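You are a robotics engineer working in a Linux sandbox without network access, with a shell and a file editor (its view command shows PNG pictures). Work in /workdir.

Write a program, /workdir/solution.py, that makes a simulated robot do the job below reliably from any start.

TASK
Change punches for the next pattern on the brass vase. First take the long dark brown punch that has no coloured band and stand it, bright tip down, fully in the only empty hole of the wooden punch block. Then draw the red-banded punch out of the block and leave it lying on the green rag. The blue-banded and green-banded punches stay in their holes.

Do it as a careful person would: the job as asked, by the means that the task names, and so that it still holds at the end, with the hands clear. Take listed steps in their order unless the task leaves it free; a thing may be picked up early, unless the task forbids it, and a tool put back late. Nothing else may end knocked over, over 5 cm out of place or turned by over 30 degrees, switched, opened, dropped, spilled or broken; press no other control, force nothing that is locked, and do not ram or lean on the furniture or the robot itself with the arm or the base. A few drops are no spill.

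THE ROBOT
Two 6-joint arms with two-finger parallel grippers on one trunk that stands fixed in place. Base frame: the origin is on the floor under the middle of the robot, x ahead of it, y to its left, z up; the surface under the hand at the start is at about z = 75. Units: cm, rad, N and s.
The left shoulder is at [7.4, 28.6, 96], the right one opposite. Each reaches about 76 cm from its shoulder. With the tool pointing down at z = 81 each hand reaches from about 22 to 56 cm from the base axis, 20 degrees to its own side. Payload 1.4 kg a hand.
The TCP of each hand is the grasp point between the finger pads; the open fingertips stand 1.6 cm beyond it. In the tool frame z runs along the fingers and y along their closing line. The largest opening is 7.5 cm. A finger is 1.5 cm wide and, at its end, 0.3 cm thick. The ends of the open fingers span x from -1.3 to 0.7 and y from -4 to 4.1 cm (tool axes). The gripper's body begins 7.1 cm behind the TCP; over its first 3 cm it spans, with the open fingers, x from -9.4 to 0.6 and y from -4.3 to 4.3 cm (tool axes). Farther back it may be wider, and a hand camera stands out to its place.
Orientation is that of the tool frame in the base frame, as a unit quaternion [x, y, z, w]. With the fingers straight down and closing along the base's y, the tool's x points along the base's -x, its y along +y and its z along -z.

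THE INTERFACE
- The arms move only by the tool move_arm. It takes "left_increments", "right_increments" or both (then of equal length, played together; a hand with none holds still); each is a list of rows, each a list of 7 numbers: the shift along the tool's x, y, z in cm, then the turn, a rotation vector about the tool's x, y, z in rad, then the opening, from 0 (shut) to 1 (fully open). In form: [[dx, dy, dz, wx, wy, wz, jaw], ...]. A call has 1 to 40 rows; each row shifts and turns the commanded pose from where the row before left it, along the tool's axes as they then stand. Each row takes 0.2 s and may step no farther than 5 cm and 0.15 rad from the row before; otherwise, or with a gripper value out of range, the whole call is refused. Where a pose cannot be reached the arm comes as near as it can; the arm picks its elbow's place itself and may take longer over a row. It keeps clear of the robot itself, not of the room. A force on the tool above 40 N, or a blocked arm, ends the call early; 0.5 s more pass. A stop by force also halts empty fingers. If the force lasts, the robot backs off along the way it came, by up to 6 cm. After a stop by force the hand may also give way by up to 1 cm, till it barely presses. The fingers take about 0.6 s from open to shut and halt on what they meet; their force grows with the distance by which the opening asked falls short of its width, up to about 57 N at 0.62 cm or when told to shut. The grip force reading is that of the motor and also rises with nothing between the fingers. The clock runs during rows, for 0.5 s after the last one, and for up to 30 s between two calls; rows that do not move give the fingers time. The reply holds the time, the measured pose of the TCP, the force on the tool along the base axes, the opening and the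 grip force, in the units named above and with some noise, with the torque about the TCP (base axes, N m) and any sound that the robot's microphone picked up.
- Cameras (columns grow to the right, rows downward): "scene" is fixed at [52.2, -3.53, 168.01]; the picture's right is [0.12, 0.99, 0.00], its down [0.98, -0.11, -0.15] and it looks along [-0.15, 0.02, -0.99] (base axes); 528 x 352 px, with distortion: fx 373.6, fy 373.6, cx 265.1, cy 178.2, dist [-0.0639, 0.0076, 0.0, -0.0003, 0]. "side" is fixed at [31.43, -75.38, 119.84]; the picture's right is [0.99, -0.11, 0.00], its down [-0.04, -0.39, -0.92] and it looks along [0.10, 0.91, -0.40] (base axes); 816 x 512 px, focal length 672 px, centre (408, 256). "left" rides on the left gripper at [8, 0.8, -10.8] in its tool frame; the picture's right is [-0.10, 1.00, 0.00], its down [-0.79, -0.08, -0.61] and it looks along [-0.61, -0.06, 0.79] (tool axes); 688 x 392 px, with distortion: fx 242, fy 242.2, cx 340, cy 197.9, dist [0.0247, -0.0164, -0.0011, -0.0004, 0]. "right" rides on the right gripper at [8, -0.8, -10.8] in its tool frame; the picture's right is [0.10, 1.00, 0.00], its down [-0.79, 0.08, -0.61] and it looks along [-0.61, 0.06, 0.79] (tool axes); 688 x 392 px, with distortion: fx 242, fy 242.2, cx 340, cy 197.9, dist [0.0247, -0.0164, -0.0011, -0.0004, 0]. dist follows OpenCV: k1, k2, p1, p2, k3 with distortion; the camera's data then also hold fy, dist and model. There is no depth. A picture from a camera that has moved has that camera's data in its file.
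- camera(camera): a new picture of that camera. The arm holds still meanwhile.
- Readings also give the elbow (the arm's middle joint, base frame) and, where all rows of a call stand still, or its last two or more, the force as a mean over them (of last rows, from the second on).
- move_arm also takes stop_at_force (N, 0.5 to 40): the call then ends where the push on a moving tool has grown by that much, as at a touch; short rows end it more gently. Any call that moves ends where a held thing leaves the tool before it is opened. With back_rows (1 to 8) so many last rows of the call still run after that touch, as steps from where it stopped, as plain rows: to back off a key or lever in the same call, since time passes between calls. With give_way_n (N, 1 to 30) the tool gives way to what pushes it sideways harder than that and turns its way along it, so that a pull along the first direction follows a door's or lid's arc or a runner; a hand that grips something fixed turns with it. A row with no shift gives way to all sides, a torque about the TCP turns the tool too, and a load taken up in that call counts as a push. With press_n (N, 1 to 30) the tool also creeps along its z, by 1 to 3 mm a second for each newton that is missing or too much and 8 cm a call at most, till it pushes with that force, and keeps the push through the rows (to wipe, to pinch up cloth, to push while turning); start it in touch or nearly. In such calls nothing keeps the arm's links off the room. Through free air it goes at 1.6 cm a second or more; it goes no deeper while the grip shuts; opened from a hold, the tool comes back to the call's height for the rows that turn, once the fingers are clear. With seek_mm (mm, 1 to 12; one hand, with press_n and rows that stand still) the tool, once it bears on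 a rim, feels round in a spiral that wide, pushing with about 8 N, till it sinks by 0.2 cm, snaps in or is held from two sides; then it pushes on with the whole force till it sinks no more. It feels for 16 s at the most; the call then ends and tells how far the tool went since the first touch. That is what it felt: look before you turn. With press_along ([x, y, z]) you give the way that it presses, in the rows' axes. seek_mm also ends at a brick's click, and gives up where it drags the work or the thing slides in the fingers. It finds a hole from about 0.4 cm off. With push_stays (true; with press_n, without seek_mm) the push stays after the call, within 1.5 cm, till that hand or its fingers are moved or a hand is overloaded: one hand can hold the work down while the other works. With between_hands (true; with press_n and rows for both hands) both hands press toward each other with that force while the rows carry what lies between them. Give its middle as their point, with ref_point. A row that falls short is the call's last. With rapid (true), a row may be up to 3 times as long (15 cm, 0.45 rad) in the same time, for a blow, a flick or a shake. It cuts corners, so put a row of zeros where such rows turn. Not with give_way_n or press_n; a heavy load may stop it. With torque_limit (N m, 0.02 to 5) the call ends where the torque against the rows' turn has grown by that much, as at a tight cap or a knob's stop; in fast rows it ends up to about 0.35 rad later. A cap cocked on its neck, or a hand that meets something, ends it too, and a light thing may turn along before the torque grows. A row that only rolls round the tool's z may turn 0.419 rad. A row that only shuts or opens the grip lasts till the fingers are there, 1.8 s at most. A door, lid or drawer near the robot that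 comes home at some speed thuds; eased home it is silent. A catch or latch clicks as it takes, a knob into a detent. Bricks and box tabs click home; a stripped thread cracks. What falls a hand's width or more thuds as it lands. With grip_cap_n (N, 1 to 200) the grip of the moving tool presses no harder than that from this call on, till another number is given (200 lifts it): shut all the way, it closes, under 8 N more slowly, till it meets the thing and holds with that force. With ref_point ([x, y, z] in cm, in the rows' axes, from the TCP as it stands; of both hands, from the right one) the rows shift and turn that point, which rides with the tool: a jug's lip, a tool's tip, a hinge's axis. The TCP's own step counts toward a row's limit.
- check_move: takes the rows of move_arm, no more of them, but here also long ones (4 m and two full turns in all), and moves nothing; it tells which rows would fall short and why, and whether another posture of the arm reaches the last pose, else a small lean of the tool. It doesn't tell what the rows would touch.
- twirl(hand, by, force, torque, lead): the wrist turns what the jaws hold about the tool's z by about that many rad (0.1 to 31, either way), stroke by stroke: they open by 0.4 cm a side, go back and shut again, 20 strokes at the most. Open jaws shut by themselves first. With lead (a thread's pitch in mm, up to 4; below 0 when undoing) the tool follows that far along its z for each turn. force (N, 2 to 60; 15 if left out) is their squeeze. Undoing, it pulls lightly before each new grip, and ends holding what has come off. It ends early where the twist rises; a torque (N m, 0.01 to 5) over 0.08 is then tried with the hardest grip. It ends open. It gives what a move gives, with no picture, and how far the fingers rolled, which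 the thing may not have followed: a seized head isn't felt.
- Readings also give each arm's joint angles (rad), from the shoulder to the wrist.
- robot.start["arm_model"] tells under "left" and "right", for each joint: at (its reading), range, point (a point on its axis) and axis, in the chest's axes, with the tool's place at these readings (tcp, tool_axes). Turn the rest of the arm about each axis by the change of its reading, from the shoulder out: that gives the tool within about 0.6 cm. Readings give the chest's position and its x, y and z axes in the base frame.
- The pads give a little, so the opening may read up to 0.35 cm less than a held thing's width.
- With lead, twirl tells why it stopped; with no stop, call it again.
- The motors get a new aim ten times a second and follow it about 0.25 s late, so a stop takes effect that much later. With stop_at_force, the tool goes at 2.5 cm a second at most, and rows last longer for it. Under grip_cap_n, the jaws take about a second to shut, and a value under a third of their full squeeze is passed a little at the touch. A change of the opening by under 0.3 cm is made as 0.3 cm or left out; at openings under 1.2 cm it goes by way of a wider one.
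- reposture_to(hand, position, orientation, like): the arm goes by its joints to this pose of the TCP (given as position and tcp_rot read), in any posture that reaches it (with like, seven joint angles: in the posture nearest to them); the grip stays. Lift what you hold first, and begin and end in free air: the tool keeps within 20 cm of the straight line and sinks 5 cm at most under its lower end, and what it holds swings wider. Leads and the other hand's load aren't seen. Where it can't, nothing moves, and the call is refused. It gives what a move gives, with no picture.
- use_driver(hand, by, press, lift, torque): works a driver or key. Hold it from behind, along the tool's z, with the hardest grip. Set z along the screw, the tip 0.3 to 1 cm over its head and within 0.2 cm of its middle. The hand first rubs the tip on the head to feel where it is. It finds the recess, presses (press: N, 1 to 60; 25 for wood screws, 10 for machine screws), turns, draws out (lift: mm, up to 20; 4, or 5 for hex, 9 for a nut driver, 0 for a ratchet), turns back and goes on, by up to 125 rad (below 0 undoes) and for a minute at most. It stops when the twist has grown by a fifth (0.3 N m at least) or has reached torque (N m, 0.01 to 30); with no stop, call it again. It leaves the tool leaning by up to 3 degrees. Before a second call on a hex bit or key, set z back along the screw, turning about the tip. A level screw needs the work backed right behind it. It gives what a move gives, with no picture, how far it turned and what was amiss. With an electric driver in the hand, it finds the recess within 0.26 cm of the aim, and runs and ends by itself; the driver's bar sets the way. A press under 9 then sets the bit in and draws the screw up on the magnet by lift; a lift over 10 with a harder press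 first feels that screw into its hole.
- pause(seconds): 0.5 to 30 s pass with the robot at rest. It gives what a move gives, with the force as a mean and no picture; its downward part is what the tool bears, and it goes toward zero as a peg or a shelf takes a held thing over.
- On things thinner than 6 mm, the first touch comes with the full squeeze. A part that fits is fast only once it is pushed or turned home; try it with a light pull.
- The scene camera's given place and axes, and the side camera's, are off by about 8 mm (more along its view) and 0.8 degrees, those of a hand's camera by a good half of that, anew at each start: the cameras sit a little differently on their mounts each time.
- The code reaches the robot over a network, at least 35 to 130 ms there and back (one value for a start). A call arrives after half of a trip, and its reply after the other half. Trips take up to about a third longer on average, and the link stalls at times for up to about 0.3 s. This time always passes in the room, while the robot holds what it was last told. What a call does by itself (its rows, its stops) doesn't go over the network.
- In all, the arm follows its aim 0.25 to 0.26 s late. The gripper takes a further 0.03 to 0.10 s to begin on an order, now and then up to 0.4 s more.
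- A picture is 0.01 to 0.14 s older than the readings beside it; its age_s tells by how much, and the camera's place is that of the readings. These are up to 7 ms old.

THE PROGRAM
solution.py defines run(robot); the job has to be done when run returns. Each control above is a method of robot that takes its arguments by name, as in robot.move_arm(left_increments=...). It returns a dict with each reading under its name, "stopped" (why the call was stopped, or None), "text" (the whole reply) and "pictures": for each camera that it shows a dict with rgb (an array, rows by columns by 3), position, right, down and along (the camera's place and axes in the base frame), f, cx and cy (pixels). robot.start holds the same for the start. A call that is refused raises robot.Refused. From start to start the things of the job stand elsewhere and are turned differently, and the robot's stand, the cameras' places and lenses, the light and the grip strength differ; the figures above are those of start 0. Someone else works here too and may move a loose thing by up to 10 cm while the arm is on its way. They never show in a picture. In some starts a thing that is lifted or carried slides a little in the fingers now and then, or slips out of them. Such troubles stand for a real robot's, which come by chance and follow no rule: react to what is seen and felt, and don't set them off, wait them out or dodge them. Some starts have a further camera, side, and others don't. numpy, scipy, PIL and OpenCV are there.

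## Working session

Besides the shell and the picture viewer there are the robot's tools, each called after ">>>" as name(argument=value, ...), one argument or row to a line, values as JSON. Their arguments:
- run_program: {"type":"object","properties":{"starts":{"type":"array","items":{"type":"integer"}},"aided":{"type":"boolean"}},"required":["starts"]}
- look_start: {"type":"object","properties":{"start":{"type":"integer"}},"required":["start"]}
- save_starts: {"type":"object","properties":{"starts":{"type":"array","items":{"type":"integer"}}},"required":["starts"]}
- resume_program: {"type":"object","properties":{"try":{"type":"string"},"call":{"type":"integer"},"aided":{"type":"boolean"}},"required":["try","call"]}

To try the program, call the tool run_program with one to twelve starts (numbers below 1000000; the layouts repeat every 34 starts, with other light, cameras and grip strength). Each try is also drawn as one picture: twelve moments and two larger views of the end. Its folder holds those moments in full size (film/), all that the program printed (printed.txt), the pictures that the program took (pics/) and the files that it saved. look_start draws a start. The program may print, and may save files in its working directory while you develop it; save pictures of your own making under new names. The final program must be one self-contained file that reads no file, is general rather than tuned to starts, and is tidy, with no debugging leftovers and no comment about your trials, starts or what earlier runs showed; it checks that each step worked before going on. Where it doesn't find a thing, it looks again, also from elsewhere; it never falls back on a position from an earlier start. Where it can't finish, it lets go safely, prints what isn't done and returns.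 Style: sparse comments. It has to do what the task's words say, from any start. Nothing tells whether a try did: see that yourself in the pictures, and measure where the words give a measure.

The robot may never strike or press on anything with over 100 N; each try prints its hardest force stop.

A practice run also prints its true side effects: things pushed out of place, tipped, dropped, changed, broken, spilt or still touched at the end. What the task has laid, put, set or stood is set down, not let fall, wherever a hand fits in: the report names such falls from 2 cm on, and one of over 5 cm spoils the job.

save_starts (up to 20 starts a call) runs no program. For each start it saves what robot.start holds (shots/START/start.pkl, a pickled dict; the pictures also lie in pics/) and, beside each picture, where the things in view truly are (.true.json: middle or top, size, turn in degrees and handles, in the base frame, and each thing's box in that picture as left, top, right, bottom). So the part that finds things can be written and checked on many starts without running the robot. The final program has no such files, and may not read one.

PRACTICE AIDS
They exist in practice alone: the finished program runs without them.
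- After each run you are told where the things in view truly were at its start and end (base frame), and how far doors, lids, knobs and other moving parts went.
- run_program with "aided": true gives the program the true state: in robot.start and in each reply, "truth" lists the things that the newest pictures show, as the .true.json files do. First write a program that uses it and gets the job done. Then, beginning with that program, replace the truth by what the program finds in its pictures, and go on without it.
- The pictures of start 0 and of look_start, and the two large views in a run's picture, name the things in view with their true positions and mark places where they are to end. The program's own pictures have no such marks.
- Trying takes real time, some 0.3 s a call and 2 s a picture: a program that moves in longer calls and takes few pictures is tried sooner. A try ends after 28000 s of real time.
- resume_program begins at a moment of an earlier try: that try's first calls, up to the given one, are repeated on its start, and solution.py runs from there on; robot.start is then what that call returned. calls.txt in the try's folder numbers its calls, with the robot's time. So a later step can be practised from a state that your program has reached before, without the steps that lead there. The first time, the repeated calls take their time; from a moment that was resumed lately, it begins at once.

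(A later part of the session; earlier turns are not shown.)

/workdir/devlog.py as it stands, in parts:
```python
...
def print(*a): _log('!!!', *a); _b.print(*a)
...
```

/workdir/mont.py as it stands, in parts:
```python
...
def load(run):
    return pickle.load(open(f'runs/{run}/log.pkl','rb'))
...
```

```bash
cd /workdir; cat job.py; cat note.py devlog.py sm.py
```

```text
Grasp = namedtuple("Grasp", "flip lean along opening")
PINCH = np.array([0.0, 0.0, 1.0])
# With the tip on the camera's side and the hand leaning, the wrist can bring the punch upright.
STANDING_GRASPS = [Grasp(180, *rest) for rest in product((18, 13, 24), (9.3, 8.4, 10.3, 11.2), (3.8, 2.6))]
PLAIN_GRASPS = [Grasp(*all_four) for all_four in product((0, 180), (0, 12, -12, 24, -24),
                                                         (7, 5.5, 8.5, 4.2, 10, 11), (3.8, 2.6))]
PARKING = {"left": ([26, 42, 100], 20), "right": ([26, -45, 100], -20)}
SEARCH_SPOTS = [(38, -14), (56, -16), (40, 12), (42, -36), (58, 6), (42, 32)]


def grasp_pose(punch, grasp):
    """Where the pinch point of the fingers goes, and the tool axes."""
    return punch.point(grasp.along), pointing(bearing(-punch.axis) + grasp.flip, 90 + grasp.lean)


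def level_axes(held, azimuth, roll=0.0):
    """Tool axes that hold the punch level from above, its tip toward azimuth."""
    axis = -heading(azimuth)
    side = turn(np.radians(roll) * axis) @ heading(azimuth + 90)
    both = (frame(axis, sign * side) @ frame(held.axis, [0, 1, 0]).T for sign in (-1, 1))
    return min(both, key=lambda R: R[2, 2])


def upright_axes(held, azimuth):
    """Tool axes that hold the punch tip down, the fingers toward azimuth and the camera beneath."""
    return frame(UP, heading(azimuth + 90)) @ frame(held.axis, [0, 1, 0]).T


class Job:
    def __init__(self, robot):
        self.left, self.right = Arm(robot, "left"), Arm(robot, "right")
        self.cameras = {arm: Camera(robot, arm.side, arm) for arm in (self.left, self.right)}
        self.scene = Camera(robot, "scene")
        self.block = self.rag = self.overview = self.last_place = None
        self.contents = [None] * len(HOLES)
        self.failed_grasps = []
        self.stood = self.laid = self.lost_block = False

    # Moving without touching anything

    def clearance(self, arm, q, opening, held=None, floor=-np.inf, but=None):
        """The least gap to the known things, for a stack of postures; but is a hole to leave out."""
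        other = self.left if arm is self.right else self.right
        things = [other.balls(other.q[None], other.width, other.held)[0]]
        balls = arm.balls(q, opening, held)
        centres = balls[..., :3]
        gaps = [centres[..., 2] - floor,
                box_distance(centres - (CHEST_LOW + CHEST_HIGH) / 2, (CHEST_HIGH - CHEST_LOW) / 2)]
        if self.block:
            gaps.append(self.block.distance(centres))
            things += [self.block.seated(kind, hole).balls(1.0)[4:] for hole, kind in enumerate(self.contents)
                       if kind != "empty" and hole != but]
        things = np.vstack(things)
        gaps.append([(cdist(some, things[:, :3]) - things[:, 3]).min(1) for some in centres])
        return (np.min(gaps, 0) - balls[..., 3]).min(1)

    def rate(self, arm, poses, point, shifts, opening, held=None, floor=-np.inf, but=None):
        """The clearance of each pose (place, axes) over all shifts; -inf where the arm cannot reach."""
        places, R = (np.array(column) for column in zip(*poses))
        gaps = np.full(len(R), np.inf)
        for shift in shifts:
            open_ = np.flatnonzero(gaps > -np.inf)
            if len(open_):
                q, reached = arm.postures((places + shift - R @ point)[open_], R[open_])
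                gaps[open_] = np.where(reached, np.minimum(gaps[open_], self.clearance(arm, q, opening, held, floor, but)),
                                       -np.inf)
        return gaps

    def travel(self, arm, p, R):
        """Goes to a pose, or as near as the arm gets, by the shortest way that keeps clear."""
        goal = arm.postures(np.array([p], float), R[None])[0][0]
        if np.abs(goal - arm.q).max() < 0.03:
            return
        floor = BENCH + (3 if self.block else 13)
        lifts = np.outer([4, 9, 15], UP)
        ups, downs = ([[]] + [[q] for q in arm.shifted(end, lifts)] for end in (arm.q, goal))
        routes = [up + down + [goal] for up, down in product(ups, downs)]
        for up, down in zip(ups[1:], downs[1:]):
            routes += [up + [via] + down + [goal]
                       for via in arm.shifted((up[0] + down[0]) / 2, np.array([[0, 0, 8], [-8, 0, 8], [-8, 0, 0]]))]
        best, best_room = None, -1.5
        for route, path in sorted(((route, arm.path(arm.q, route, 2)) for route in routes), key=lambda way: len(way[1])):
            gaps = self.clearance(arm, path, max(arm.opening, arm.width), arm.held, floor)
            gone = np.arange(len(path))
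            room = (gaps - np.minimum(3, np.minimum(gaps[0] + 0.4 * gone, gaps[-1] + 0.4 * gone[::-1]))).min()
            if room > best_room:
                best, best_room = route, room
            if room > -0.3:
                break
        note("route", best and len(best), round(best_room, 2))
        if best is None:
            raise Setback(f"there is no clear way for the {arm.side} arm")
        arm.play(*best, step=2 if arm.held else 3)

    def park(self, *arms):
        for arm in arms:
            place, azimuth = PARKING[arm.side]
            self.travel(arm, place, pointing(azimuth, 80))

    # Looking

    def watch(self, arm, target, azimuths, elevations=(31, 40, 50, 62)):
        """A view of a target from the first of these directions that the hand can take."""
        poses = [(target - distance * pointing(azimuth, elevation)[:, 2], pointing(azimuth, elevation + 16))
                 for azimuth, elevation, distance in product(azimuths, elevations, (27, 30, 33, 37))]
        if not arm.held:
            arm.opening = 5.5
        free = np.flatnonzero(self.rate(arm, poses, CAMERA_PLACE, [0.0], arm.opening, arm.held, BENCH + 5) > 2.5)
        if not len(free):
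            return None
        place, R = poses[free[0]]
        self.travel(arm, place - R @ CAMERA_PLACE, R)
        return self.cameras[arm].look()

    def views(self, hint):
        """The overview, then ever more views from the hands: of the hint, then of all the bench."""
        yield self.overview
        for x, y in ([] if hint is None else [hint[:2]]) + SEARCH_SPOTS:
            arm, idle = (self.left, self.right) if y > 5 else (self.right, self.left)
            self.park(idle)
            ahead = bearing(np.array([x, y]) - arm.pivots[0, :2])
            view = self.watch(arm, np.array([x, y, BENCH]), ahead + np.array([0, -30, 30]), (60, 70, 50, 40))
            if view:
                yield view

    def see_block(self, arm, hole, swings):
        """A view from a hand and the block as it shows there; swings are directions from the row."""
        target = self.block.top if hole is None else self.block.point(HOLES[hole])
        view = self.watch(arm, target, self.block.row + np.array(swings))
        return view, view and find_block(view, self.block)

    def place_block(self, arm, seen):
        """A hand's angles read some degrees wrong; the block, which stands level, shows by how much."""
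        row = self.block.row if abs(seen.row - self.block.row) < 10 else seen.row
        self.block = Block.level(arm.p - turn(np.radians(row) * UP) @ seen.local(arm.p), row)
        note(arm.side, "sees block", self.block.top, round(seen.row, 1), "raw", seen.top, "tilt", seen.axes[:2, 2] * 57)

    def two_views(self, arm, hole, *directions):
        """Views of a hole from two sides, with their cameras registered to the block."""
        views = []
        for swings in directions:
            view, seen = self.see_block(arm, hole, swings)
            if not seen:
                self.lost_block = True
                raise Setback("the block is not to be seen")
            if not views:
                self.place_block(arm, seen)
            view.register(seen, self.block)
            views.append(view)
        return views

    def take_overview(self):
        self.park(self.right, self.left)
        self.overview = self.scene.look()
        self.rag = find_rag(self.overview)

    def locate_block(self):
        """Finds the block; True if the overview shows it."""
        self.take_overview()
        for view in self.views(self.block and self.block.top):
            seen = find_block(view, self.block)
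            if seen:
                self.block, self.lost_block = Block.level(seen.top, seen.row), False
                note("scene block", seen.top, seen.row)
                self.park(self.left)
                return view is self.overview
        raise Setback("the block is not to be seen")

    def survey(self):
        """Finds the block and what stands in it."""
        from_above = self.locate_block()
        top = self.block.top
        for swing in (-85, -65, -100, -50):
            view, seen = self.see_block(self.right, None, swing + np.array([0, 10, 20, 30]))
            contents = hole_contents(view, seen) if seen else [None]
            if None not in contents:
                break
        else:
            raise Setback("the holes of the block are not clear to see")
        self.contents = contents
        self.place_block(self.right, seen)
        if from_above and np.linalg.norm(self.block.top - top) < 4:
            self.scene.shift += self.block.top - top
            self.overview.eye += self.block.top - top
            self.rag = find_rag(self.overview)
        self.stood = "dark" in contents and stands_home(view, seen, contents.index("dark"))

    def locate(self, kind):
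        """A punch that lies on the bench, and the view that shows it."""
        for view in self.views(self.last_place):
            punch = find_lying(view, kind, np.array([48, -5, BENCH]), 40, self.block)
            if punch:
                note("located", punch.middle, bearing(-punch.axis))
                return punch, view
        raise Setback(f"the {kind} punch is not to be seen")

    def locate_rag(self):
        parts = []
        for view in self.views(self.rag and self.rag.points.mean(0)):
            parts += filter(None, [find_rag(view)])
            if parts and (parts[-1].whole or parts[-1].depth.max() > 3.5):
                break
        if not parts:
            raise Setback("the rag is not to be seen")
        self.rag = max(parts, key=lambda rag: rag.depth.max())

    # Picking up and laying down

    def rate_grasps(self, punch, grasps):
        gaps = np.zeros(len(grasps))
        for opening in {grasp.opening for grasp in grasps}:
            these = [i for i, grasp in enumerate(grasps) if grasp.opening == opening]
            gaps[these] = self.rate(self.right, [grasp_pose(punch, grasps[i]) for i in these], PINCH, [0.0, 3 * UP], opening)
        if self.rag:
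            gaps = np.minimum(gaps, [max(-self.rag.inside(punch.point(np.array([grasp.along])))[0] - grasp.opening / 2, 0.2)
                                     for grasp in grasps])
        return gaps

    def choose_grasp(self, punch):
        for grasps, least in [(STANDING_GRASPS, 1.0)] * (punch.kind == "dark") + [(PLAIN_GRASPS, -0.5)]:
            failures = [sum(grasp[:2] == failed[:2] for failed in self.failed_grasps) for grasp in grasps]
            gaps = np.minimum(self.rate_grasps(punch, grasps), 2.5) - 1.6 * np.array(failures)
            strain = np.abs(np.array(grasps) - grasps[0]) @ [0, 0.03, 0.25, 0.4]
            best = np.argmax(np.where(gaps > least, gaps - strain, -np.inf))
            if gaps[best] > least:
                note("grasp", grasps[best], round(gaps[best], 2))
                return grasps[best]
        raise Setback(f"there is no room to grasp the {punch.kind} punch")

    def grip(self, punch, place):
        """Shuts the fingers on a punch whose point at place lies between the pads."""
        arm = self.right
        opening = arm.opening
        arm.set_opening(0)
        if not 0.85 < arm.width < 1.7:
            arm.set_opening(opening)
            raise Setback(f"the fingers missed the {punch.kind} punch")
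        arm.relax()
        axis = punch.axis @ arm.R * [1, 0, 1]
        arm.held = Punch(punch.kind, place - (arm.p + arm.R @ place - punch.tip) @ punch.axis * unit(axis), axis)

    def pick(self, punch):
        arm, camera = self.right, self.cameras[self.right]
        self.park(self.left)
        self.last_place = punch.middle
        grasp = self.choose_grasp(punch)
        for _ in range(4):
            place, R = grasp_pose(punch, grasp)
            arm.opening = 3.8
            self.travel(arm, place + 8.5 * (UP if grasp.lean > 0 else -R[:, 2]) - R @ PINCH, R)
            punch = find_lying(camera.look(), punch.kind, punch.middle, 12, self.block)
            if not punch:
                raise Setback("the punch is no longer where it was")
            note("close look", punch.middle, bearing(-punch.axis))
            grasp = self.choose_grasp(punch)
            new_place, new_R = grasp_pose(punch, grasp)
            if np.linalg.norm(new_place - place) < 3 and np.linalg.norm(turn_vector(new_R @ R.T)) < 0.3:
                break
        else:
            raise Setback("the punch does not stay in one place")
        arm.opening = grasp.opening
        self.failed_grasps.append(grasp)
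        arm.servo(new_place + 3 * UP, new_R, PINCH, 0.4, 2)
        seen, quality = fit_lying(camera.look(), punch, 1.2)
        note("low look", seen.middle, bearing(-seen.axis), quality)
        if quality < 0.55:
            raise Setback("the punch is no longer where it was")
        punch = Punch(punch.kind, np.r_[seen.tip[:2], punch.tip[2]], seen.axis * [1, 1, 0])
        place, R = grasp_pose(punch, grasp)
        arm.servo(place + 2 * UP, R, PINCH, 0.25, 2)
        arm.sink(place - 2 * UP, R, PINCH)
        self.grip(punch, PINCH)
        self.failed_grasps.clear()
        arm.nudge(arm.p + 3 * UP, R)

    def set_down(self, place, R, check=None):
        """Lays the held punch with its middle over a place."""
        arm, middle = self.right, self.right.held.middle
        self.travel(arm, place + 7 * UP - R @ middle, R)
        if check:
            check()
        arm.servo(place + 3 * UP, R, middle, 0.5, 2)
        if not arm.sink(place - 3 * UP, R, middle):
            raise Setback("there is nothing under the punch")
        self.last_place = place
        self.release()

    def release(self):
        arm = self.right
        arm.held = None
        arm.set_opening(2.9)
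        arm.nudge(arm.p - 6 * arm.R[:, 2], arm.R)

    def lay_aside(self):
        """Lays the held punch on the bare bench so that it can be grasped for standing."""
        arm, held = self.right, self.right.held
        here = held.placed(arm.p, arm.R).middle
        # Nearer to the robot than the block stands, the bench may end.
        spots = [np.array([x, y, BENCH + PUNCH_RADIUS]) for x, y in product(self.block.top[0] + np.arange(-6, 7, 3),
                                                                             self.block.top[1] + np.arange(-36, -12, 3))]
        options = [Punch(held.kind, spot + heading(azimuth) * held.length / 2, -heading(azimuth))
                   for spot, azimuth in product(spots, (90, 105, 120, 135, 270, 285, 300, 315))]
        rag = [-self.rag.inside(punch.balls()[:, :3]).max() if self.rag else 9 for punch in options]
        poses = [(punch.middle, level_axes(held, bearing(-punch.axis))) for punch in options]
        gaps = np.minimum.reduce([
            rag, self.rate(arm, poses, held.middle, [0.0, 3 * UP], 2.9, held),
            self.rate(arm, [grasp_pose(punch, STANDING_GRASPS[0]) for punch in options], PINCH, [0.0, 5 * UP], 3.8)])
        gaps[[not (rag[i] > 0) for i in range(len(rag))]] = -np.inf
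        turns = [min(angle_between(punch.axis, heading(azimuth)) for azimuth in (110, 290)) for punch in options]
        best = np.argmax(np.minimum(gaps, 5) - 0.06 * np.linalg.norm([place - here for place, _ in poses], axis=1)
                         - 0.03 * np.array(turns))
        note("lay aside", options[best].middle, bearing(-options[best].axis), gaps[best])
        if gaps[best] < 1:
            raise Setback("there is no room to lay the punch down")
        self.set_down(*poses[best])

    def lay_on_rag(self):
        arm, held = self.right, self.right.held
        if not self.rag:
            self.take_overview()
        if not (self.rag and self.rag.depth.max() > 3.5):
            self.locate_rag()
        spots = self.rag.points[::5] * [1, 1, 0] + (BENCH + 1.5) * UP
        along = np.linspace(-0.5, 0.5, 9)[:, None] * held.length
        options = sorted(((min(depth, 3.0), spot.tolist(), azimuth) for azimuth in range(0, 360, 10) for spot, depth in
                          zip(spots, self.rag.inside(spots[:, None] + along * heading(azimuth)).min(1))), reverse=True)[:160]
        options = list(product(options, (0, -12, 12, -24, 24, -34, 34)))
        poses = [(np.array(spot), level_axes(held, azimuth, roll)) for (_, spot, azimuth), roll in options]
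        gaps = self.rate(arm, poses, held.middle, [-UP, 7 * UP], 2.9, held)
        scores = [depth - 0.03 * abs(roll) + 0.2 * self.rag.inside(np.array([spot]))[0] for (depth, spot, _), roll in options]
        best = np.argmax(np.where(gaps > 1, scores, -np.inf))
        note("lay on rag", options[best], gaps[best])
        if gaps[best] <= 1:
            raise Setback("the rag is out of reach")
        place, R = poses[best]

        def check():
            if rag_around(self.cameras[arm].look(), held.placed(place - R @ held.middle, R)) < 0.45:
                self.rag = None
                raise Setback("the rag is no longer where it was")

        self.set_down(place, R, check)

    # Standing a punch in the block and drawing one out

    def insertion_axes(self):
        """Tool axes with which the held punch can go into the empty hole, or None."""
        arm, hole = self.right, self.contents.index("empty")
        swings = np.arange(-100, 21, 5)
        poses = [(self.block.seated("dark", hole).tip, upright_axes(arm.held, self.block.row + swing)) for swing in swings]
        gaps = self.rate(arm, poses, arm.held.tip, [0.0, 12 * UP], 2.9, floor=BENCH)
        best = np.argmax(np.minimum(gaps, 2) - 0.02 * np.abs(swings + 10))
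        note("insertion", swings[best], round(gaps[best], 2))
        return poses[best][1] if gaps[best] > 0.8 and poses[best][1][2, 2] > -0.65 else None

    def measure_held(self, hole, half):
        """Learns how the held punch hangs and where the block stands; returns how far the belief was off."""
        arm = self.right
        guess = arm.held.placed(arm.p, arm.R)
        believed = self.block.local(guess.tip)
        views = self.two_views(self.left, hole, (-143, -150, -135, -157), (-88, -98, -108, -78))
        pinch = arm.p + arm.R @ PINCH
        near = Punch("dark", self.block.point(believed), guess.axis) if half < 2 else guess
        free = (pinch - guess.tip) @ guess.axis - 1.6
        punch, quality = find_upright(views, near, half, 1.7, free)
        note("held", self.block.local(punch.tip) - believed, "off hole", punch.tip - self.block.point(HOLES[hole]), punch.axis * 57, round(quality, 2))
        if quality < 0.55:
            raise Setback("the held punch is not clear to see")
        if head_down(views, punch, quality, free):
            arm.held = Punch("dark", arm.held.point(guess.length), -arm.held.axis)
            raise Setback("the punch hangs head down")
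        surprise = np.linalg.norm((self.block.local(punch.tip) - believed) * [1, 1, 0.5])
        offset = (pinch - punch.point((pinch - punch.tip) @ punch.axis)) * [1, 1, 0]
        self.block = Block(self.block.top + offset, self.block.axes)
        arm.held = punch.relative(arm.p - offset, arm.R)
        note("block by hand", self.block.top, "held", arm.held.tip, arm.held.axis * 57)
        return surprise

    def insert(self, R):
        arm, hole = self.right, self.contents.index("empty")
        self.park(self.left)
        self.travel(arm, self.block.point(HOLES[hole] + 9 * UP) - R @ arm.held.tip, R)
        for attempt in range(5):
            surprise = self.measure_held(hole, 1.8 if attempt else 4)
            mouth, held = self.block.point(HOLES[hole]), arm.held.placed(arm.p, arm.R)
            if np.linalg.norm((held.tip - mouth)[:2]) > 4 or angle_between(held.axis, UP) > 15:
                return
            R = turn(np.cross(held.axis, UP)) @ arm.R
            if not attempt:
                arm.servo(np.r_[mouth[:2], held.tip[2]], R, arm.held.tip, 0.8, 1)
            arm.servo(mouth + 1.2 * UP, R, arm.held.tip, 0.2, 3)
            if attempt and surprise < 0.45:
                break
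        for _ in range(2):
            arm.sink(mouth - (HOLE_DEPTH + 1.5) * UP, R, arm.held.tip)
            depth = (mouth - arm.p - arm.R @ arm.held.tip)[2]
            note("depth", depth)
            if not 1 < depth < HOLE_DEPTH - 0.7:
                break
        if depth < HOLE_DEPTH - 1.5:
            self.lift(max(depth, 0) + 3)
            raise Setback("the punch did not go into the hole")
        self.contents[hole] = "dark"
        self.release()

    def lift(self, height):
        arm = self.right
        p, R = arm.p, arm.R
        for rise in np.linspace(0, height, int(height / 1.6) + 2)[1:]:
            arm.nudge(p + rise * UP, R)

    def draw(self, hole):
        arm, pads = self.right, np.array([0.0, 0.0, 0.2])
        views = self.two_views(arm, hole, (-88, -80, -72), (-45, -38, -52, -30))
        seated = self.block.seated(self.contents[hole], hole)
        shaft, along = (HOLE_DEPTH + 0.6, seated.length - 1.2), seated.length - 2.5
        punch, quality = find_upright(views, seated, 1.3, *shaft)
        note("to draw", punch.point(along), punch.axis * 57, quality)
        if quality < 0.55:
            punch = seated
        options = list(product(np.arange(-130, -19, 5), (16, 21, 26)))
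        poses = [(punch.point(along), pointing(self.block.row + swing, dip)) for swing, dip in options]
        gaps = self.rate(arm, poses, pads, [0.0, 7 * UP], 3.3, floor=BENCH, but=hole)
        best = np.argmax(np.minimum(gaps, 1.5) - np.abs(np.array(options) - [-85, 16]) @ [0.01, 0.05])
        note("draw", options[best], gaps[best])
        if gaps[best] < 0:
            raise Setback(f"there is no room to grasp the {punch.kind} punch")
        R = poses[best][1]
        across, onward = R[:, 1], R[:, 2]
        arm.opening = 3.3
        self.travel(arm, punch.point(along) - R @ pads - 6.5 * onward, R)
        aside = (punch.point(along) - seated.point(along)) @ across
        for short in (3.0, 0.0):
            view = self.cameras[arm].look()
            seen, quality = find_upright([view], punch, 2.2, *shaft)
            colour = band_colour(view, seen.point(np.linspace(-1.8, 1.8, 30) + BAND_MIDDLE))
            off = (seen.point(along) - punch.point(along)) @ across
            note("standing", round(off, 2), seen.axis * 57, quality, colour)
            if quality < 0.5 or (colour or "dark") != punch.kind:
                raise Setback(f"the {punch.kind} punch is not where it was")
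            punch = Punch(punch.kind, punch.tip + off * across, punch.axis)
            arm.servo(punch.point(along) - short * onward, R, pads, 0.25, 2)
        # The pads will set a leaning punch straight, so they shut over the middle of its hole.
        arm.servo(punch.point(along) - aside * across, R, pads, 0.3, 1)
        self.grip(punch, pads)
        self.lift(HOLE_DEPTH + 2.5)
        self.contents[hole] = "empty"

    # The job

    def next_step(self):
        held = self.right.held
        if held and held.kind == "red":
            self.lay_on_rag()
        elif held:
            if self.lost_block:
                self.locate_block()
            R = self.insertion_axes()
            self.lay_aside() if R is None else self.insert(R)
        else:
            self.survey()
            if "dark" not in self.contents:
                if "empty" not in self.contents:
                    raise Setback("no hole is empty")
                self.pick(self.locate("dark")[0])
            elif not self.stood:
                self.draw(self.contents.index("dark"))
            elif "red" in self.contents:
                self.draw(self.contents.index("red"))
            else:
                punch, view = self.locate("red")
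                self.laid = rag_around(view, punch) > 0.6
                if not self.laid:
                    self.pick(punch)

    def let_go(self):
        if self.right.held:
            self.lay_aside()

    def undone(self):
        checks = (("the dark punch does not stand fully in the block", self.stood),
                  ("the red-banded punch does not lie on the rag", self.laid),
                  ("the blue-banded punch was not seen in its hole", "blue" in self.contents),
                  ("the green-banded punch was not seen in its hole", "green" in self.contents))
        return [text for text, done in checks if not done]


def run(robot):
    job = Job(robot)

    def works(step, *arguments):
        try:
            step(*arguments)
        except (Setback, robot.Refused) as why:
            print(f"Setback: {why}.")
            return False
        return True

    setbacks = 0
    for _ in range(40):
        setbacks += not works(job.next_step)
        if job.laid or setbacks > 5:
            break
    works(job.let_go)
    works(job.park, job.right, job.left)
    print("Not done: " + "; ".join(job.undone()) + "." if job.undone() else "The punches are changed.")

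VERBOSE = [True]
def note(*a):
    if VERBOSE[0]: print('      .', *a)

import pickle as _pk, sys as _sys, builtins as _b
np.set_printoptions(precision=2, suppress=True, linewidth=250)
_T = []
def _log(*a):
    _T.append(' '.join(f'{x:.2f}' if isinstance(x, float) else str(x) for x in a).replace('np.float64', '').replace('np.int64', ''))
def note(*a): _log('      .', *a)
def print(*a): _log('!!!', *a); _b.print(*a)
class Recorder:
    def __init__(s, robot):
        s.r = robot; s.start = robot.start; s.Refused = robot.Refused; s.calls = []; s.n = 0
        s.truth = {t['name']: t for t in robot.start.get('truth', [])}
    def __getattr__(s, name):
        def call(**k):
            r = getattr(s.r, name)(**k)
            for t in r.get('truth', []): s.truth[t['name']] = t
            f = _sys._getframe(1); st = []
            while f and len(st) < 6 and f.f_code.co_name not in ('run', '<module>', 'next_step'):
                st.append(f.f_code.co_name); f = f.f_back
            s.calls.append((name, k, r, st))
            i = len(s.calls)
            if name == 'move_arm':
                a = 'left' if 'left_increments' in k else 'right'
                odd = [l for l in r['text'].split('\n') if not l.startswith(('left_', 'right_', 'chest', 't:', 'truth')) and 'joints allow' not in l]
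                _log(f"   #{i} {a[0]} {'<'.join(st[1:5])} n={len(k[a+'_increments'])} t={r['t']} {r[a+'_position']} F{r[a+'_force']} w={r[a+'_grip_width']}", *['ODD ' + o[:250] for o in odd])
            elif name == 'camera':
                _log(f"   #{i} camera {k['camera']} {'<'.join(st[1:4])}", *[f"{n[:4]}{s.truth[n]['centre']} {s.truth[n]['yaw']:.0f} {s.truth[n]['tilt']}" for n in ('dark chasing punch', 'red-banded punch', 'wooden punch block') if any(t['name'] == n for t in r.get('truth', []))])
            return r
        return call
_run = run
def run(robot):
    rec = Recorder(robot)
    try: _run(rec)
    finally:
        _pk.dump((robot.start, rec.calls), open('log.pkl', 'wb')); open('trace.txt', 'w').write('\n'.join(_T) + '\n')
# summary of runs: python3 sm.py 009
import sys,glob,re,pickle,numpy as np
for d in sorted(glob.glob(f'runs/{sys.argv[1]}*')):
    try: T=open(d+'/trace.txt').read().split('\n')
    except: print(d,'no trace'); continue
    out=[]
    for l in T:
        if l.startswith('!!!'): out.append(l[4:70])
        elif 'ODD' in l and 'ODD stopped' not in l and l.split('ODD')[1].startswith(' stops so'): pass
        elif 'ODD' in l: out.append('ODD'+l.split('ODD')[1][:90]+'@'+l.split()[0])
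        elif '. depth' in l: out.append('d='+l.split()[-1])
        elif 'lay aside' in l: out.append('aside')
        elif 'rag around' in l: out.append('ra='+l.split()[3])
        elif 'flipped' in l: out.append('f'+l.split()[-1])
        elif '. held [' in l: out.append('h'+l.split()[-1])
    print(d[5:],' | '.join(out))
```

>>> run_program(
  starts=[47,48,49,50,51,52,53],
  aided=true,
)

```text
start 47: the program ran to its end; ended at 190 s after 116 calls; force stops 0; side effects: none; picture: runs/013_start47/film.png
truly, at the start (base frame, cm): dark chasing punch middle [50.4, -9.1, 75.6], turned -62.0 degrees; fourth punch block hole top [45.0, 0.2, 76.2], turned -90.0 degrees; red-banded punch middle [44.6, 13.3, 81.9], turned 45.0 degrees; green rag middle [61.6, -15.9, 76.0], its own corners [[67.9, -8.8, 75.2], [70.2, -13.6, 75.9], [59.0, -28.7, 75.4], [64.6, -16.1, 77.3]], 52% lying open; blue-banded punch middle [45.0, 8.9, 81.9], turned 88.0 degrees; green-banded punch middle [45.0, 4.7, 81.9], turned 147.0 degrees; wooden punch block middle [45.0, 7.0, 77.7], turned -90.0 degrees; brown felt dauber middle [59.0, 15.0, 77.1], turned -90.0 degrees; wooden-handled scriber middle [49.6, 28.2, 75.6], turned -87.0 degrees
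truly, at the end (base frame, cm): dark chasing punch middle [44.8, -0.4, 82.3], turned 73.0 degrees; fourth punch block hole top [45.0, 0.2, 76.2], turned -90.0 degrees; red-banded punch middle [61.0, -17.2, 75.8], turned 72.0 degrees; green rag middle [61.5, -15.4, 75.7], its own corners [[68.0, -8.5, 75.3], [70.2, -13.3, 75.1], [57.6, -28.1, 75.4], [63.5, -15.5, 77.2]], 54% lying open; plain brass bowl middle [45.0, 57.0, 78.0], turned -90.0 degrees; wooden-handled scriber middle [49.6, 28.2, 75.6], turned -87.0 degrees; blue-banded punch middle [44.9, 8.8, 81.9], turned 88.0 degrees
The punches are changed.

start 48: the program ran to its end; ended at 154 s after 90 calls; force stops 0; side effects: none; picture: runs/013_start48/film.png
truly, at the start (base frame, cm): dark chasing punch middle [48.1, -18.0, 75.6], turned 114.0 degrees; fourth punch block hole top [50.0, 5.2, 76.2], turned -90.0 degrees; red-banded punch middle [49.6, 18.3, 81.9], turned 45.0 degrees; green rag middle [66.6, -10.9, 76.0], its own corners [[72.9, -3.8, 75.2], [75.2, -8.6, 75.9], [64.0, -23.7, 75.4], [69.6, -11.1, 77.3]], 52% lying open; blue-banded punch middle [50.0, 13.9, 81.9], turned 88.0 degrees; green-banded punch middle [50.0, 9.7, 81.9], turned 147.0 degrees; wooden punch block middle [50.0, 12.0, 77.7], turned -90.0 degrees; brown felt dauber middle [64.0, 20.0, 77.1], turned -90.0 degrees; wooden-handled scriber middle [54.6, 33.2, 75.6], turned -87.0 degrees
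truly, at the end (base frame, cm): dark chasing punch middle [49.9, 4.6, 82.3], turned 77.0 degrees; fourth punch block hole top [50.0, 5.2, 76.2], turned -90.0 degrees; red-banded punch middle [64.9, -14.8, 75.7], turned 76.0 degrees; green rag middle [66.5, -10.7, 75.8], its own corners [[72.9, -3.6, 75.2], [75.3, -8.8, 75.1], [63.3, -23.4, 75.5], [68.7, -10.6, 77.1]], 53% lying open; wooden-handled scriber middle [54.6, 33.2, 75.6], turned -87.0 degrees; plain brass bowl middle [50.0, 62.0, 78.0], turned -90.0 degrees; blue-banded punch middle [49.9, 13.9, 81.9], turned 88.0 degrees; green-banded punch middle [50.0, 9.7, 81.9], turned 137.0 degrees; wooden punch block middle [50.0, 12.0, 77.7], turned -90.0 degrees
The punches are changed.

start 49: the program ran to its end; ended at 191 s after 115 calls; force stops 0; side effects: none; picture: runs/013_start49/film.png
truly, at the start (base frame, cm): dark chasing punch middle [50.4, -8.6, 75.6], turned 56.0 degrees; fourth punch block hole top [50.0, 5.2, 76.2], turned -90.0 degrees; red-banded punch middle [49.6, 18.3, 81.9], turned 45.0 degrees; green rag middle [66.6, -10.9, 76.0], its own corners [[72.9, -3.8, 75.2], [75.2, -8.6, 75.9], [64.0, -23.7, 75.4], [69.6, -11.1, 77.3]], 52% lying open; blue-banded punch middle [50.0, 13.9, 81.9], turned 88.0 degrees; green-banded punch middle [50.0, 9.7, 81.9], turned 147.0 degrees; wooden punch block middle [50.0, 12.0, 77.7], turned -90.0 degrees; brown felt dauber middle [64.0, 20.0, 77.1], turned -90.0 degrees; wooden-handled scriber middle [54.6, 33.2, 75.6], turned -87.0 degrees
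truly, at the end (base frame, cm): dark chasing punch middle [49.8, 4.6, 82.3], turned 74.0 degrees; fourth punch block hole top [50.0, 5.2, 76.2], turned -90.0 degrees; red-banded punch middle [64.4, -13.9, 75.8], turned 80.0 degrees; green rag middle [66.9, -11.0, 75.5], its own corners [[72.9, -2.7, 75.2], [78.1, -12.6, 75.1], [62.3, -23.7, 75.4], [69.7, -11.3, 75.8]], 65% lying open; wooden-handled scriber middle [54.6, 33.2, 75.6], turned -87.0 degrees; plain brass bowl middle [50.0, 62.0, 78.0], turned -90.0 degrees; blue-banded punch middle [49.9, 13.9, 81.9], turned 89.0 degrees; green-banded punch middle [50.0, 9.7, 81.9], turned 163.0 degrees; wooden punch block middle [50.0, 12.0, 77.7], turned -90.0 degrees
The punches are changed.

start 50: the program ran to its end; ended at 137 s after 84 calls; force stops 0; side effects: none; picture: runs/013_start50/film.png
truly, at the start (base frame, cm): dark chasing punch middle [28.4, -14.9, 75.6], turned 146.0 degrees; fourth punch block hole top [40.0, 0.2, 76.2], turned -90.0 degrees; red-banded punch middle [39.6, 13.3, 81.9], turned 45.0 degrees; green rag middle [56.6, -15.9, 76.0], its own corners [[62.9, -8.8, 75.2], [65.2, -13.6, 75.9], [54.0, -28.7, 75.4], [59.6, -16.1, 77.3]], 52% lying open; blue-banded punch middle [40.0, 8.9, 81.9], turned 88.0 degrees; green-banded punch middle [40.0, 4.7, 81.9], turned 147.0 degrees; wooden punch block middle [40.0, 7.0, 77.7], turned -90.0 degrees; brown felt dauber middle [54.0, 15.0, 77.1], turned -90.0 degrees; wooden-handled scriber middle [44.6, 28.2, 75.6], turned -87.0 degrees; dark steel dish middle [66.2, -2.4, 76.1], turned -90.0 degrees
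truly, at the end (base frame, cm): dark chasing punch middle [39.8, -0.4, 82.3], turned 73.0 degrees; fourth punch block hole top [40.0, 0.2, 76.2], turned -90.0 degrees; red-banded punch middle [56.7, -16.5, 75.8], turned 84.0 degrees; green rag middle [57.0, -15.8, 75.7], its own corners [[63.0, -8.6, 75.2], [65.7, -13.4, 75.1], [53.9, -28.6, 75.4], [59.0, -16.5, 77.1]], 54% lying open; plain brass bowl middle [40.0, 57.0, 78.0], turned -90.0 degrees; wooden-handled scriber middle [44.6, 28.2, 75.6], turned -87.0 degrees; blue-banded punch middle [39.9, 8.9, 81.9], turned 88.0 degrees; green-banded punch middle [40.0, 4.7, 81.9], turned 165.0 degrees; wooden punch block middle [40.0, 7.0, 77.7], turned -90.0 degrees
The punches are changed.

start 51: the program ran to its end; ended at 191 s after 119 calls; force stops 0; side effects: none; picture: runs/013_start51/film.png
truly, at the start (base frame, cm): dark chasing punch middle [50.4, -9.2, 75.6], turned 8.0 degrees; fourth punch block hole top [50.0, 0.2, 76.2], turned -90.0 degrees; red-banded punch middle [49.6, 13.3, 81.9], turned 45.0 degrees; green rag middle [66.6, -15.9, 76.0], its own corners [[72.9, -8.8, 75.2], [75.2, -13.6, 75.9], [64.0, -28.7, 75.4], [69.6, -16.1, 77.3]], 52% lying open; blue-banded punch middle [50.0, 8.9, 81.9], turned 88.0 degrees; green-banded punch middle [50.0, 4.7, 81.9], turned 147.0 degrees; wooden punch block middle [50.0, 7.0, 77.7], turned -90.0 degrees; wooden-handled scriber middle [54.6, 28.2, 75.6], turned -87.0 degrees; brown felt dauber middle [64.0, 15.0, 77.1], turned -90.0 degrees
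truly, at the end (base frame, cm): dark chasing punch middle [50.0, -0.4, 82.3], turned 78.0 degrees; fourth punch block hole top [50.0, 0.2, 76.2], turned -90.0 degrees; red-banded punch middle [67.6, -17.9, 75.8], turned 68.0 degrees; green rag middle [66.5, -15.7, 75.8], its own corners [[73.0, -8.6, 75.2], [74.9, -13.3, 76.0], [63.3, -28.5, 75.4], [69.8, -15.8, 75.3]], 52% lying open; plain brass bowl middle [50.0, 57.0, 78.0], turned -90.0 degrees; wooden-handled scriber middle [54.6, 28.2, 75.6], turned -87.0 degrees; blue-banded punch middle [50.0, 8.9, 81.9], turned 89.0 degrees
The punches are changed.

start 52: the program ran to its end; ended at 186 s after 119 calls; force stops 0; side effects: none; picture: runs/013_start52/film.png
truly, at the start (base frame, cm): dark chasing punch middle [35.8, -21.1, 75.6], turned 36.0 degrees; fourth punch block hole top [40.0, -4.8, 76.2], turned -90.0 degrees; red-banded punch middle [39.6, 8.3, 81.9], turned 45.0 degrees; green rag middle [56.6, -20.9, 76.0], its own corners [[62.9, -13.8, 75.2], [65.2, -18.6, 75.9], [54.0, -33.7, 75.4], [59.6, -21.1, 77.3]], 52% lying open; blue-banded punch middle [40.0, 3.9, 81.9], turned 88.0 degrees; green-banded punch middle [40.0, -0.3, 81.9], turned 147.0 degrees; wooden punch block middle [40.0, 2.0, 77.7], turned -90.0 degrees; brown felt dauber middle [54.0, 10.0, 77.1], turned -90.0 degrees; wooden-handled scriber middle [44.6, 23.2, 75.6], turned -87.0 degrees
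truly, at the end (base frame, cm): dark chasing punch middle [39.8, -5.4, 82.3], turned 73.0 degrees; fourth punch block hole top [40.0, -4.8, 76.2], turned -90.0 degrees; red-banded punch middle [56.4, -22.7, 75.8], turned 78.0 degrees; green rag middle [57.0, -20.7, 75.7], its own corners [[62.7, -13.2, 75.2], [65.3, -17.5, 75.1], [55.0, -33.7, 75.4], [58.8, -20.7, 77.0]], 55% lying open; plain brass bowl middle [40.0, 52.0, 78.0], turned -90.0 degrees; wooden-handled scriber middle [44.6, 23.2, 75.6], turned -87.0 degrees; blue-banded punch middle [40.0, 3.9, 81.9], turned 89.0 degrees
The punches are changed.

start 53: the program ran to its end; ended at 183 s after 116 calls; force stops 0; side effects: none; picture: runs/013_start53/film.png
truly, at the start (base frame, cm): dark chasing punch middle [42.8, -9.2, 75.6], turned -4.0 degrees; fourth punch block hole top [45.0, 0.2, 76.2], turned -90.0 degrees; red-banded punch middle [44.6, 13.3, 81.9], turned 45.0 degrees; green rag middle [61.6, -15.9, 76.0], its own corners [[67.9, -8.8, 75.2], [70.2, -13.6, 75.9], [59.0, -28.7, 75.4], [64.6, -16.1, 77.3]], 52% lying open; blue-banded punch middle [45.0, 8.9, 81.9], turned 88.0 degrees; green-banded punch middle [45.0, 4.7, 81.9], turned 147.0 degrees; wooden punch block middle [45.0, 7.0, 77.7], turned -90.0 degrees; wooden-handled scriber middle [49.6, 28.2, 75.6], turned -87.0 degrees; brown felt dauber middle [59.0, 15.0, 77.1], turned -90.0 degrees
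truly, at the end (base frame, cm): dark chasing punch middle [44.6, -0.5, 82.3], turned 68.0 degrees; fourth punch block hole top [45.0, 0.2, 76.2], turned -89.0 degrees; red-banded punch middle [60.3, -18.6, 75.8], turned 70.0 degrees; green rag middle [61.7, -15.5, 75.7], its own corners [[67.7, -7.7, 75.2], [71.0, -13.7, 75.1], [58.5, -28.5, 75.4], [64.1, -15.1, 76.7]], 57% lying open; plain brass bowl middle [45.0, 57.0, 78.0], turned -90.0 degrees; wooden-handled scriber middle [49.6, 28.2, 75.6], turned -87.0 degrees; blue-banded punch middle [44.9, 8.8, 81.9], turned 88.0 degrees; green-banded punch middle [44.9, 4.7, 81.9], turned 153.0 degrees
The punches are changed.
```

```bash
cd /workdir; python3 sm.py 013; cat > tg.py <<'E'
import pickle,sys,glob,numpy as np
for d in sorted(glob.glob(f'runs/{sys.argv[1]}*')):
    try: start,calls=pickle.load(open(d+'/log.pkl','rb'))
    except Exception as e: print(d,e); continue
    last=None; print(d)
    for i,(name,k,r,st) in enumerate(calls,1):
        for t in r.get('truth',[]):
            if t['name']==sys.argv[2]:
                cur=(tuple(np.round(t['centre'],1)),round(t['yaw']),t.get('tilt'))
                if last is None or abs(cur[1]-last[1])>2 or np.abs(np.array(cur[0])-last[0]).max()>0.15:
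                    print('  ',i,name,st[:4],cur); last=cur
E
python3 tg.py 013 'green-banded punch' | sed 's/np.float64//g'
```

```text
013_start47 aside | h1.00 | f0.77 | h0.98 | f0.77 | d=4.38 | ra=1.00 | ra=1.00 | The punches are changed.
013_start48 h1.00 | f0.75 | h0.96 | f0.79 | d=4.25 | ra=1.00 | ra=1.00 | The punches are changed.
013_start49 aside | h0.98 | f0.73 | h0.90 | f0.73 | d=4.31 | ra=1.00 | ra=1.00 | The punches are changed.
013_start50 h1.00 | f0.71 | h0.92 | f0.71 | d=4.26 | ra=1.00 | ra=1.00 | The punches are changed.
013_start51 aside | h1.00 | f0.68 | h0.98 | f0.65 | d=4.25 | ra=1.00 | ra=1.00 | The punches are changed.
013_start52 aside | h1.00 | f0.75 | h0.96 | f0.75 | d=4.24 | ra=1.00 | ra=1.00 | The punches are changed.
013_start53 aside | h1.00 | f0.71 | h0.94 | f0.75 | d=4.40 | ra=1.00 | ra=1.00 | The punches are changed.
runs/013_start47
   1 move_arm ['play', 'travel', 'park', 'take_overview'] (((45.0), (4.7), (81.9)), 147, 90)
   71 move_arm ['play', 'nudge', 'sink', 'insert'] (((45.0), (4.7), (81.9)), 140, 90)
   72 move_arm ['play', 'nudge', 'sink', 'insert'] (((45.0), (4.7), (81.9)), 155, 90)
   73 move_arm ['play', 'nudge', 'sink', 'insert'] (((45.0), (4.7), (81.9)), 169, 90)
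   74 move_arm ['play', 'nudge', 'sink', 'insert'] (((45.0), (4.7), (81.9)), 155, 90)
   75 move_arm ['play', 'relax', 'sink', 'insert'] (((45.0), (4.7), (81.9)), 122, 90)
   76 move_arm ['play', 'set_opening', 'release', 'insert'] (((45.0), (4.7), (81.9)), 163, 90)
   93 move_arm ['play', 'set_opening', 'grip', 'draw'] (((45.0), (4.7), (81.9)), 158, 90)
   94 move_arm ['play', 'relax', 'grip', 'draw'] (((45.0), (4.7), (81.9)), 147, 90)
   95 move_arm ['play', 'nudge', 'lift', 'draw'] (((45.0), (4.7), (81.9)), 107, 90)
   96 move_arm ['play', 'nudge', 'lift', 'draw'] (((45.0), (4.7), (81.9)), 125, 90)
   97 move_arm ['play', 'nudge', 'lift', 'draw'] (((45.0), (4.7), (81.9)), 151, 90)
   98 move_arm ['play', 'nudge', 'lift', 'draw'] (((45.0), (4.7), (81.9)), 173, 90)
runs/013_start48
   1 move_arm ['play', 'travel', 'park', 'take_overview'] (((50.0), (9.7), (81.9)), 147, 90)
   44 move_arm ['play', 'nudge', 'sink', 'insert'] (((50.0), (9.7), (81.9)), 150, 90)
   45 move_arm ['play', 'nudge', 'sink', 'insert'] (((50.0), (9.7), (81.9)), 161, 90)
   47 move_arm ['play', 'relax', 'sink', 'insert'] (((50.0), (9.7), (81.9)), 154, 90)
   66 move_arm ['play', 'set_opening', 'grip', 'draw'] (((50.0), (9.7), (81.9)), 149, 90)
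   67 move_arm ['play', 'relax', 'grip', 'draw'] (((50.0), (9.7), (81.9)), 155, 90)
   68 move_arm ['play', 'nudge', 'lift', 'draw'] (((50.0), (9.7), (81.9)), 170, 90)
   69 move_arm ['play', 'nudge', 'lift', 'draw'] (((50.0), (9.7), (81.9)), 132, 90)
   70 move_arm ['play', 'nudge', 'lift', 'draw'] (((50.0), (9.7), (81.9)), 137, 90)
runs/013_start49
   1 move_arm ['play', 'travel', 'park', 'take_overview'] (((50.0), (9.7), (81.9)), 147, 90)
   71 move_arm ['play', 'nudge', 'sink', 'insert'] (((50.0), (9.7), (81.9)), 158, 90)
   72 move_arm ['play', 'nudge', 'sink', 'insert'] (((50.0), (9.7), (81.9)), 163, 90)
   73 move_arm ['play', 'relax', 'sink', 'insert'] (((50.0), (9.7), (81.9)), 120, 90)
   74 move_arm ['play', 'set_opening', 'release', 'insert'] (((50.0), (9.7), (81.9)), 142, 90)
   91 move_arm ['play', 'set_opening', 'grip', 'draw'] (((50.0), (9.7), (81.9)), 163, 90)
   92 move_arm ['play', 'relax', 'grip', 'draw'] (((50.0), (9.7), (81.9)), 150, 90)
   93 move_arm ['play', 'nudge', 'lift', 'draw'] (((50.0), (9.7), (81.9)), 169, 90)
   94 move_arm ['play', 'nudge', 'lift', 'draw'] (((50.0), (9.7), (81.9)), 147, 90)
   95 move_arm ['play', 'nudge', 'lift', 'draw'] (((50.0), (9.7), (81.9)), 163, 90)
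runs/013_start50
   1 move_arm ['play', 'travel', 'park', 'take_overview'] (((40.0), (4.7), (81.9)), 147, 90)
   39 move_arm ['play', 'nudge', 'sink', 'insert'] (((40.0), (4.7), (81.9)), 151, 90)
   41 move_arm ['play', 'nudge', 'sink', 'insert'] (((40.0), (4.7), (81.9)), 125, 90)
   42 move_arm ['play', 'relax', 'sink', 'insert'] (((40.0), (4.7), (81.9)), 160, 90)
   43 move_arm ['play', 'set_opening', 'release', 'insert'] (((40.0), (4.7), (81.9)), 150, 90)
   60 move_arm ['play', 'set_opening', 'grip', 'draw'] (((40.0), (4.7), (81.9)), 157, 90)
   61 move_arm ['play', 'relax', 'grip', 'draw'] (((40.0), (4.7), (81.9)), 143, 90)
   62 move_arm ['play', 'nudge', 'lift', 'draw'] (((40.0), (4.7), (81.9)), 28, 90)
   63 move_arm ['play', 'nudge', 'lift', 'draw'] (((40.0), (4.7), (81.9)), 167, 90)
runs/013_start51
   1 move_arm ['play', 'travel', 'park', 'take_overview'] (((50.0), (4.7), (81.9)), 147, 90)
   69 move_arm ['play', 'nudge', 'sink', 'insert'] (((50.0), (4.7), (81.9)), 161, 90)
   70 move_arm ['play', 'nudge', 'sink', 'insert'] (((50.0), (4.7), (81.9)), 150, 90)
   71 move_arm ['play', 'nudge', 'sink', 'insert'] (((50.0), (4.7), (81.9)), 159, 90)
   73 move_arm ['play', 'nudge', 'sink', 'insert'] (((50.0), (4.7), (81.9)), 126, 90)
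   74 move_arm ['play', 'nudge', 'sink', 'insert'] (((50.0), (4.7), (81.9)), 134, 90)
   75 move_arm ['play', 'relax', 'sink', 'insert'] (((50.0), (4.7), (81.9)), 140, 90)
   76 move_arm ['play', 'set_opening', 'release', 'insert'] (((50.0), (4.7), (81.9)), 147, 90)
   94 move_arm ['play', 'set_opening', 'grip', 'draw'] (((50.0), (4.7), (81.9)), 151, 90)
   96 move_arm ['play', 'nudge', 'lift', 'draw'] (((50.0), (4.7), (81.9)), 164, 90)
   97 move_arm ['play', 'nudge', 'lift', 'draw'] (((50.0), (4.7), (81.9)), 155, 90)
   98 move_arm ['play', 'nudge', 'lift', 'draw'] (((50.0), (4.7), (81.9)), 141, 90)
runs/013_start52
   1 move_arm ['play', 'travel', 'park', 'take_overview'] (((40.0), (-0.3), (81.9)), 147, 90)
   75 move_arm ['play', 'nudge', 'sink', 'insert'] (((40.0), (-0.3), (81.9)), 157, 90)
   76 move_arm ['play', 'nudge', 'sink', 'insert'] (((40.0), (-0.3), (81.9)), 174, 90)
   77 move_arm ['play', 'nudge', 'sink', 'insert'] (((40.0), (-0.3), (81.9)), 139, 90)
   78 move_arm ['play', 'relax', 'sink', 'insert'] (((40.0), (-0.3), (81.9)), 157, 90)
   79 move_arm ['play', 'set_opening', 'release', 'insert'] (((40.0), (-0.3), (81.9)), 128, 90)
   96 move_arm ['play', 'set_opening', 'grip', 'draw'] (((40.0), (-0.3), (81.9)), 149, 90)
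   97 move_arm ['play', 'relax', 'grip', 'draw'] (((40.0), (-0.3), (81.9)), 142, 90)
   98 move_arm ['play', 'nudge', 'lift', 'draw'] (((40.0), (-0.3), (81.9)), 151, 90)
   99 move_arm ['play', 'nudge', 'lift', 'draw'] (((40.0), (-0.3), (81.9)), 154, 90)
runs/013_start53
   1 move_arm ['play', 'travel', 'park', 'take_overview'] (((45.0), (4.7), (81.9)), 147, 90)
   73 move_arm ['play', 'nudge', 'sink', 'insert'] (((45.0), (4.7), (81.9)), 154, 90)
   74 move_arm ['play', 'nudge', 'sink', 'insert'] (((45.0), (4.7), (81.9)), 158, 90)
   75 move_arm ['play', 'nudge', 'sink', 'insert'] (((45.0), (4.7), (81.9)), 121, 90)
   76 move_arm ['play', 'relax', 'sink', 'insert'] (((45.0), (4.7), (81.9)), 157, 90)
   77 move_arm ['play', 'set_opening', 'release', 'insert'] (((45.0), (4.7), (81.9)), 135, 90)
   78 move_arm ['play', 'nudge', 'release', 'insert'] (((45.0), (4.7), (81.9)), 161, 90)
   94 move_arm ['play', 'set_opening', 'grip', 'draw'] (((45.0), (4.7), (81.9)), 153, 90)
   96 move_arm ['play', 'nudge', 'lift', 'draw'] (((44.9), (4.7), (81.9)), 133, 90)
   97 move_arm ['play', 'nudge', 'lift', 'draw'] (((44.9), (4.7), (81.9)), 143, 90)
   98 move_arm ['play', 'nudge', 'lift', 'draw'] (((44.9), (4.7), (81.9)), 153, 90)
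```

```bash
cd /workdir; cat > tm.py <<'E'
import pickle,sys,glob,numpy as np
# any jump of a thing between two replies while not near the hand
for d in sorted(glob.glob('runs/00[89]*')+glob.glob('runs/01*')):
    try: start,calls=pickle.load(open(d+'/log.pkl','rb'))
    except Exception as e: continue
    last={t['name']:np.array(t['centre']) for t in start.get('truth',[]) if 'centre' in t}
    for i,(name,k,r,st) in enumerate(calls,1):
        for t in r.get('truth',[]):
            if 'centre' not in t: continue
            c=np.array(t['centre']); n=t['name']
            if n in last and np.linalg.norm(c-last[n])>1.5 and 'punch' != n[-5:] and 'rag' not in n: print(d,i,n,last[n],c)
            if n in last and np.linalg.norm(c-last[n])>1.0 and n[-5:]=='punch' and r.get('right_grip_width',0)>2 and not any(s in st for s in('release','grip')) and np.linalg.norm(c-r['right_position'])>9 and abs(c[2]-last[n][2])<0.5: print(d,i,n,last[n],c,st[:4])
            last[n]=c
E
python3 tm.py | head -20; ls runs/013_start47; python3 - <<'E'
import pickle
s,c=pickle.load(open('/workdir/runs/013_start47/log.pkl','rb'))
print([k for k in s.keys()])
E
```

```text
calls.txt
film
film.png
log.pkl
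pics
printed.txt
solution.py
trace.txt
['stopped', 'text', 't', 'left_position', 'left_tcp_rot', 'left_force', 'left_ft_torque', 'left_grip_width', 'left_grasp_force', 'left_joint angles', 'left_elbow', 'right_position', 'right_tcp_rot', 'right_force', 'right_ft_torque', 'right_grip_width', 'right_grasp_force', 'right_joint angles', 'right_elbow', 'chest position', 'chest axes', 'truth', 'pictures', 'arm_model']
```

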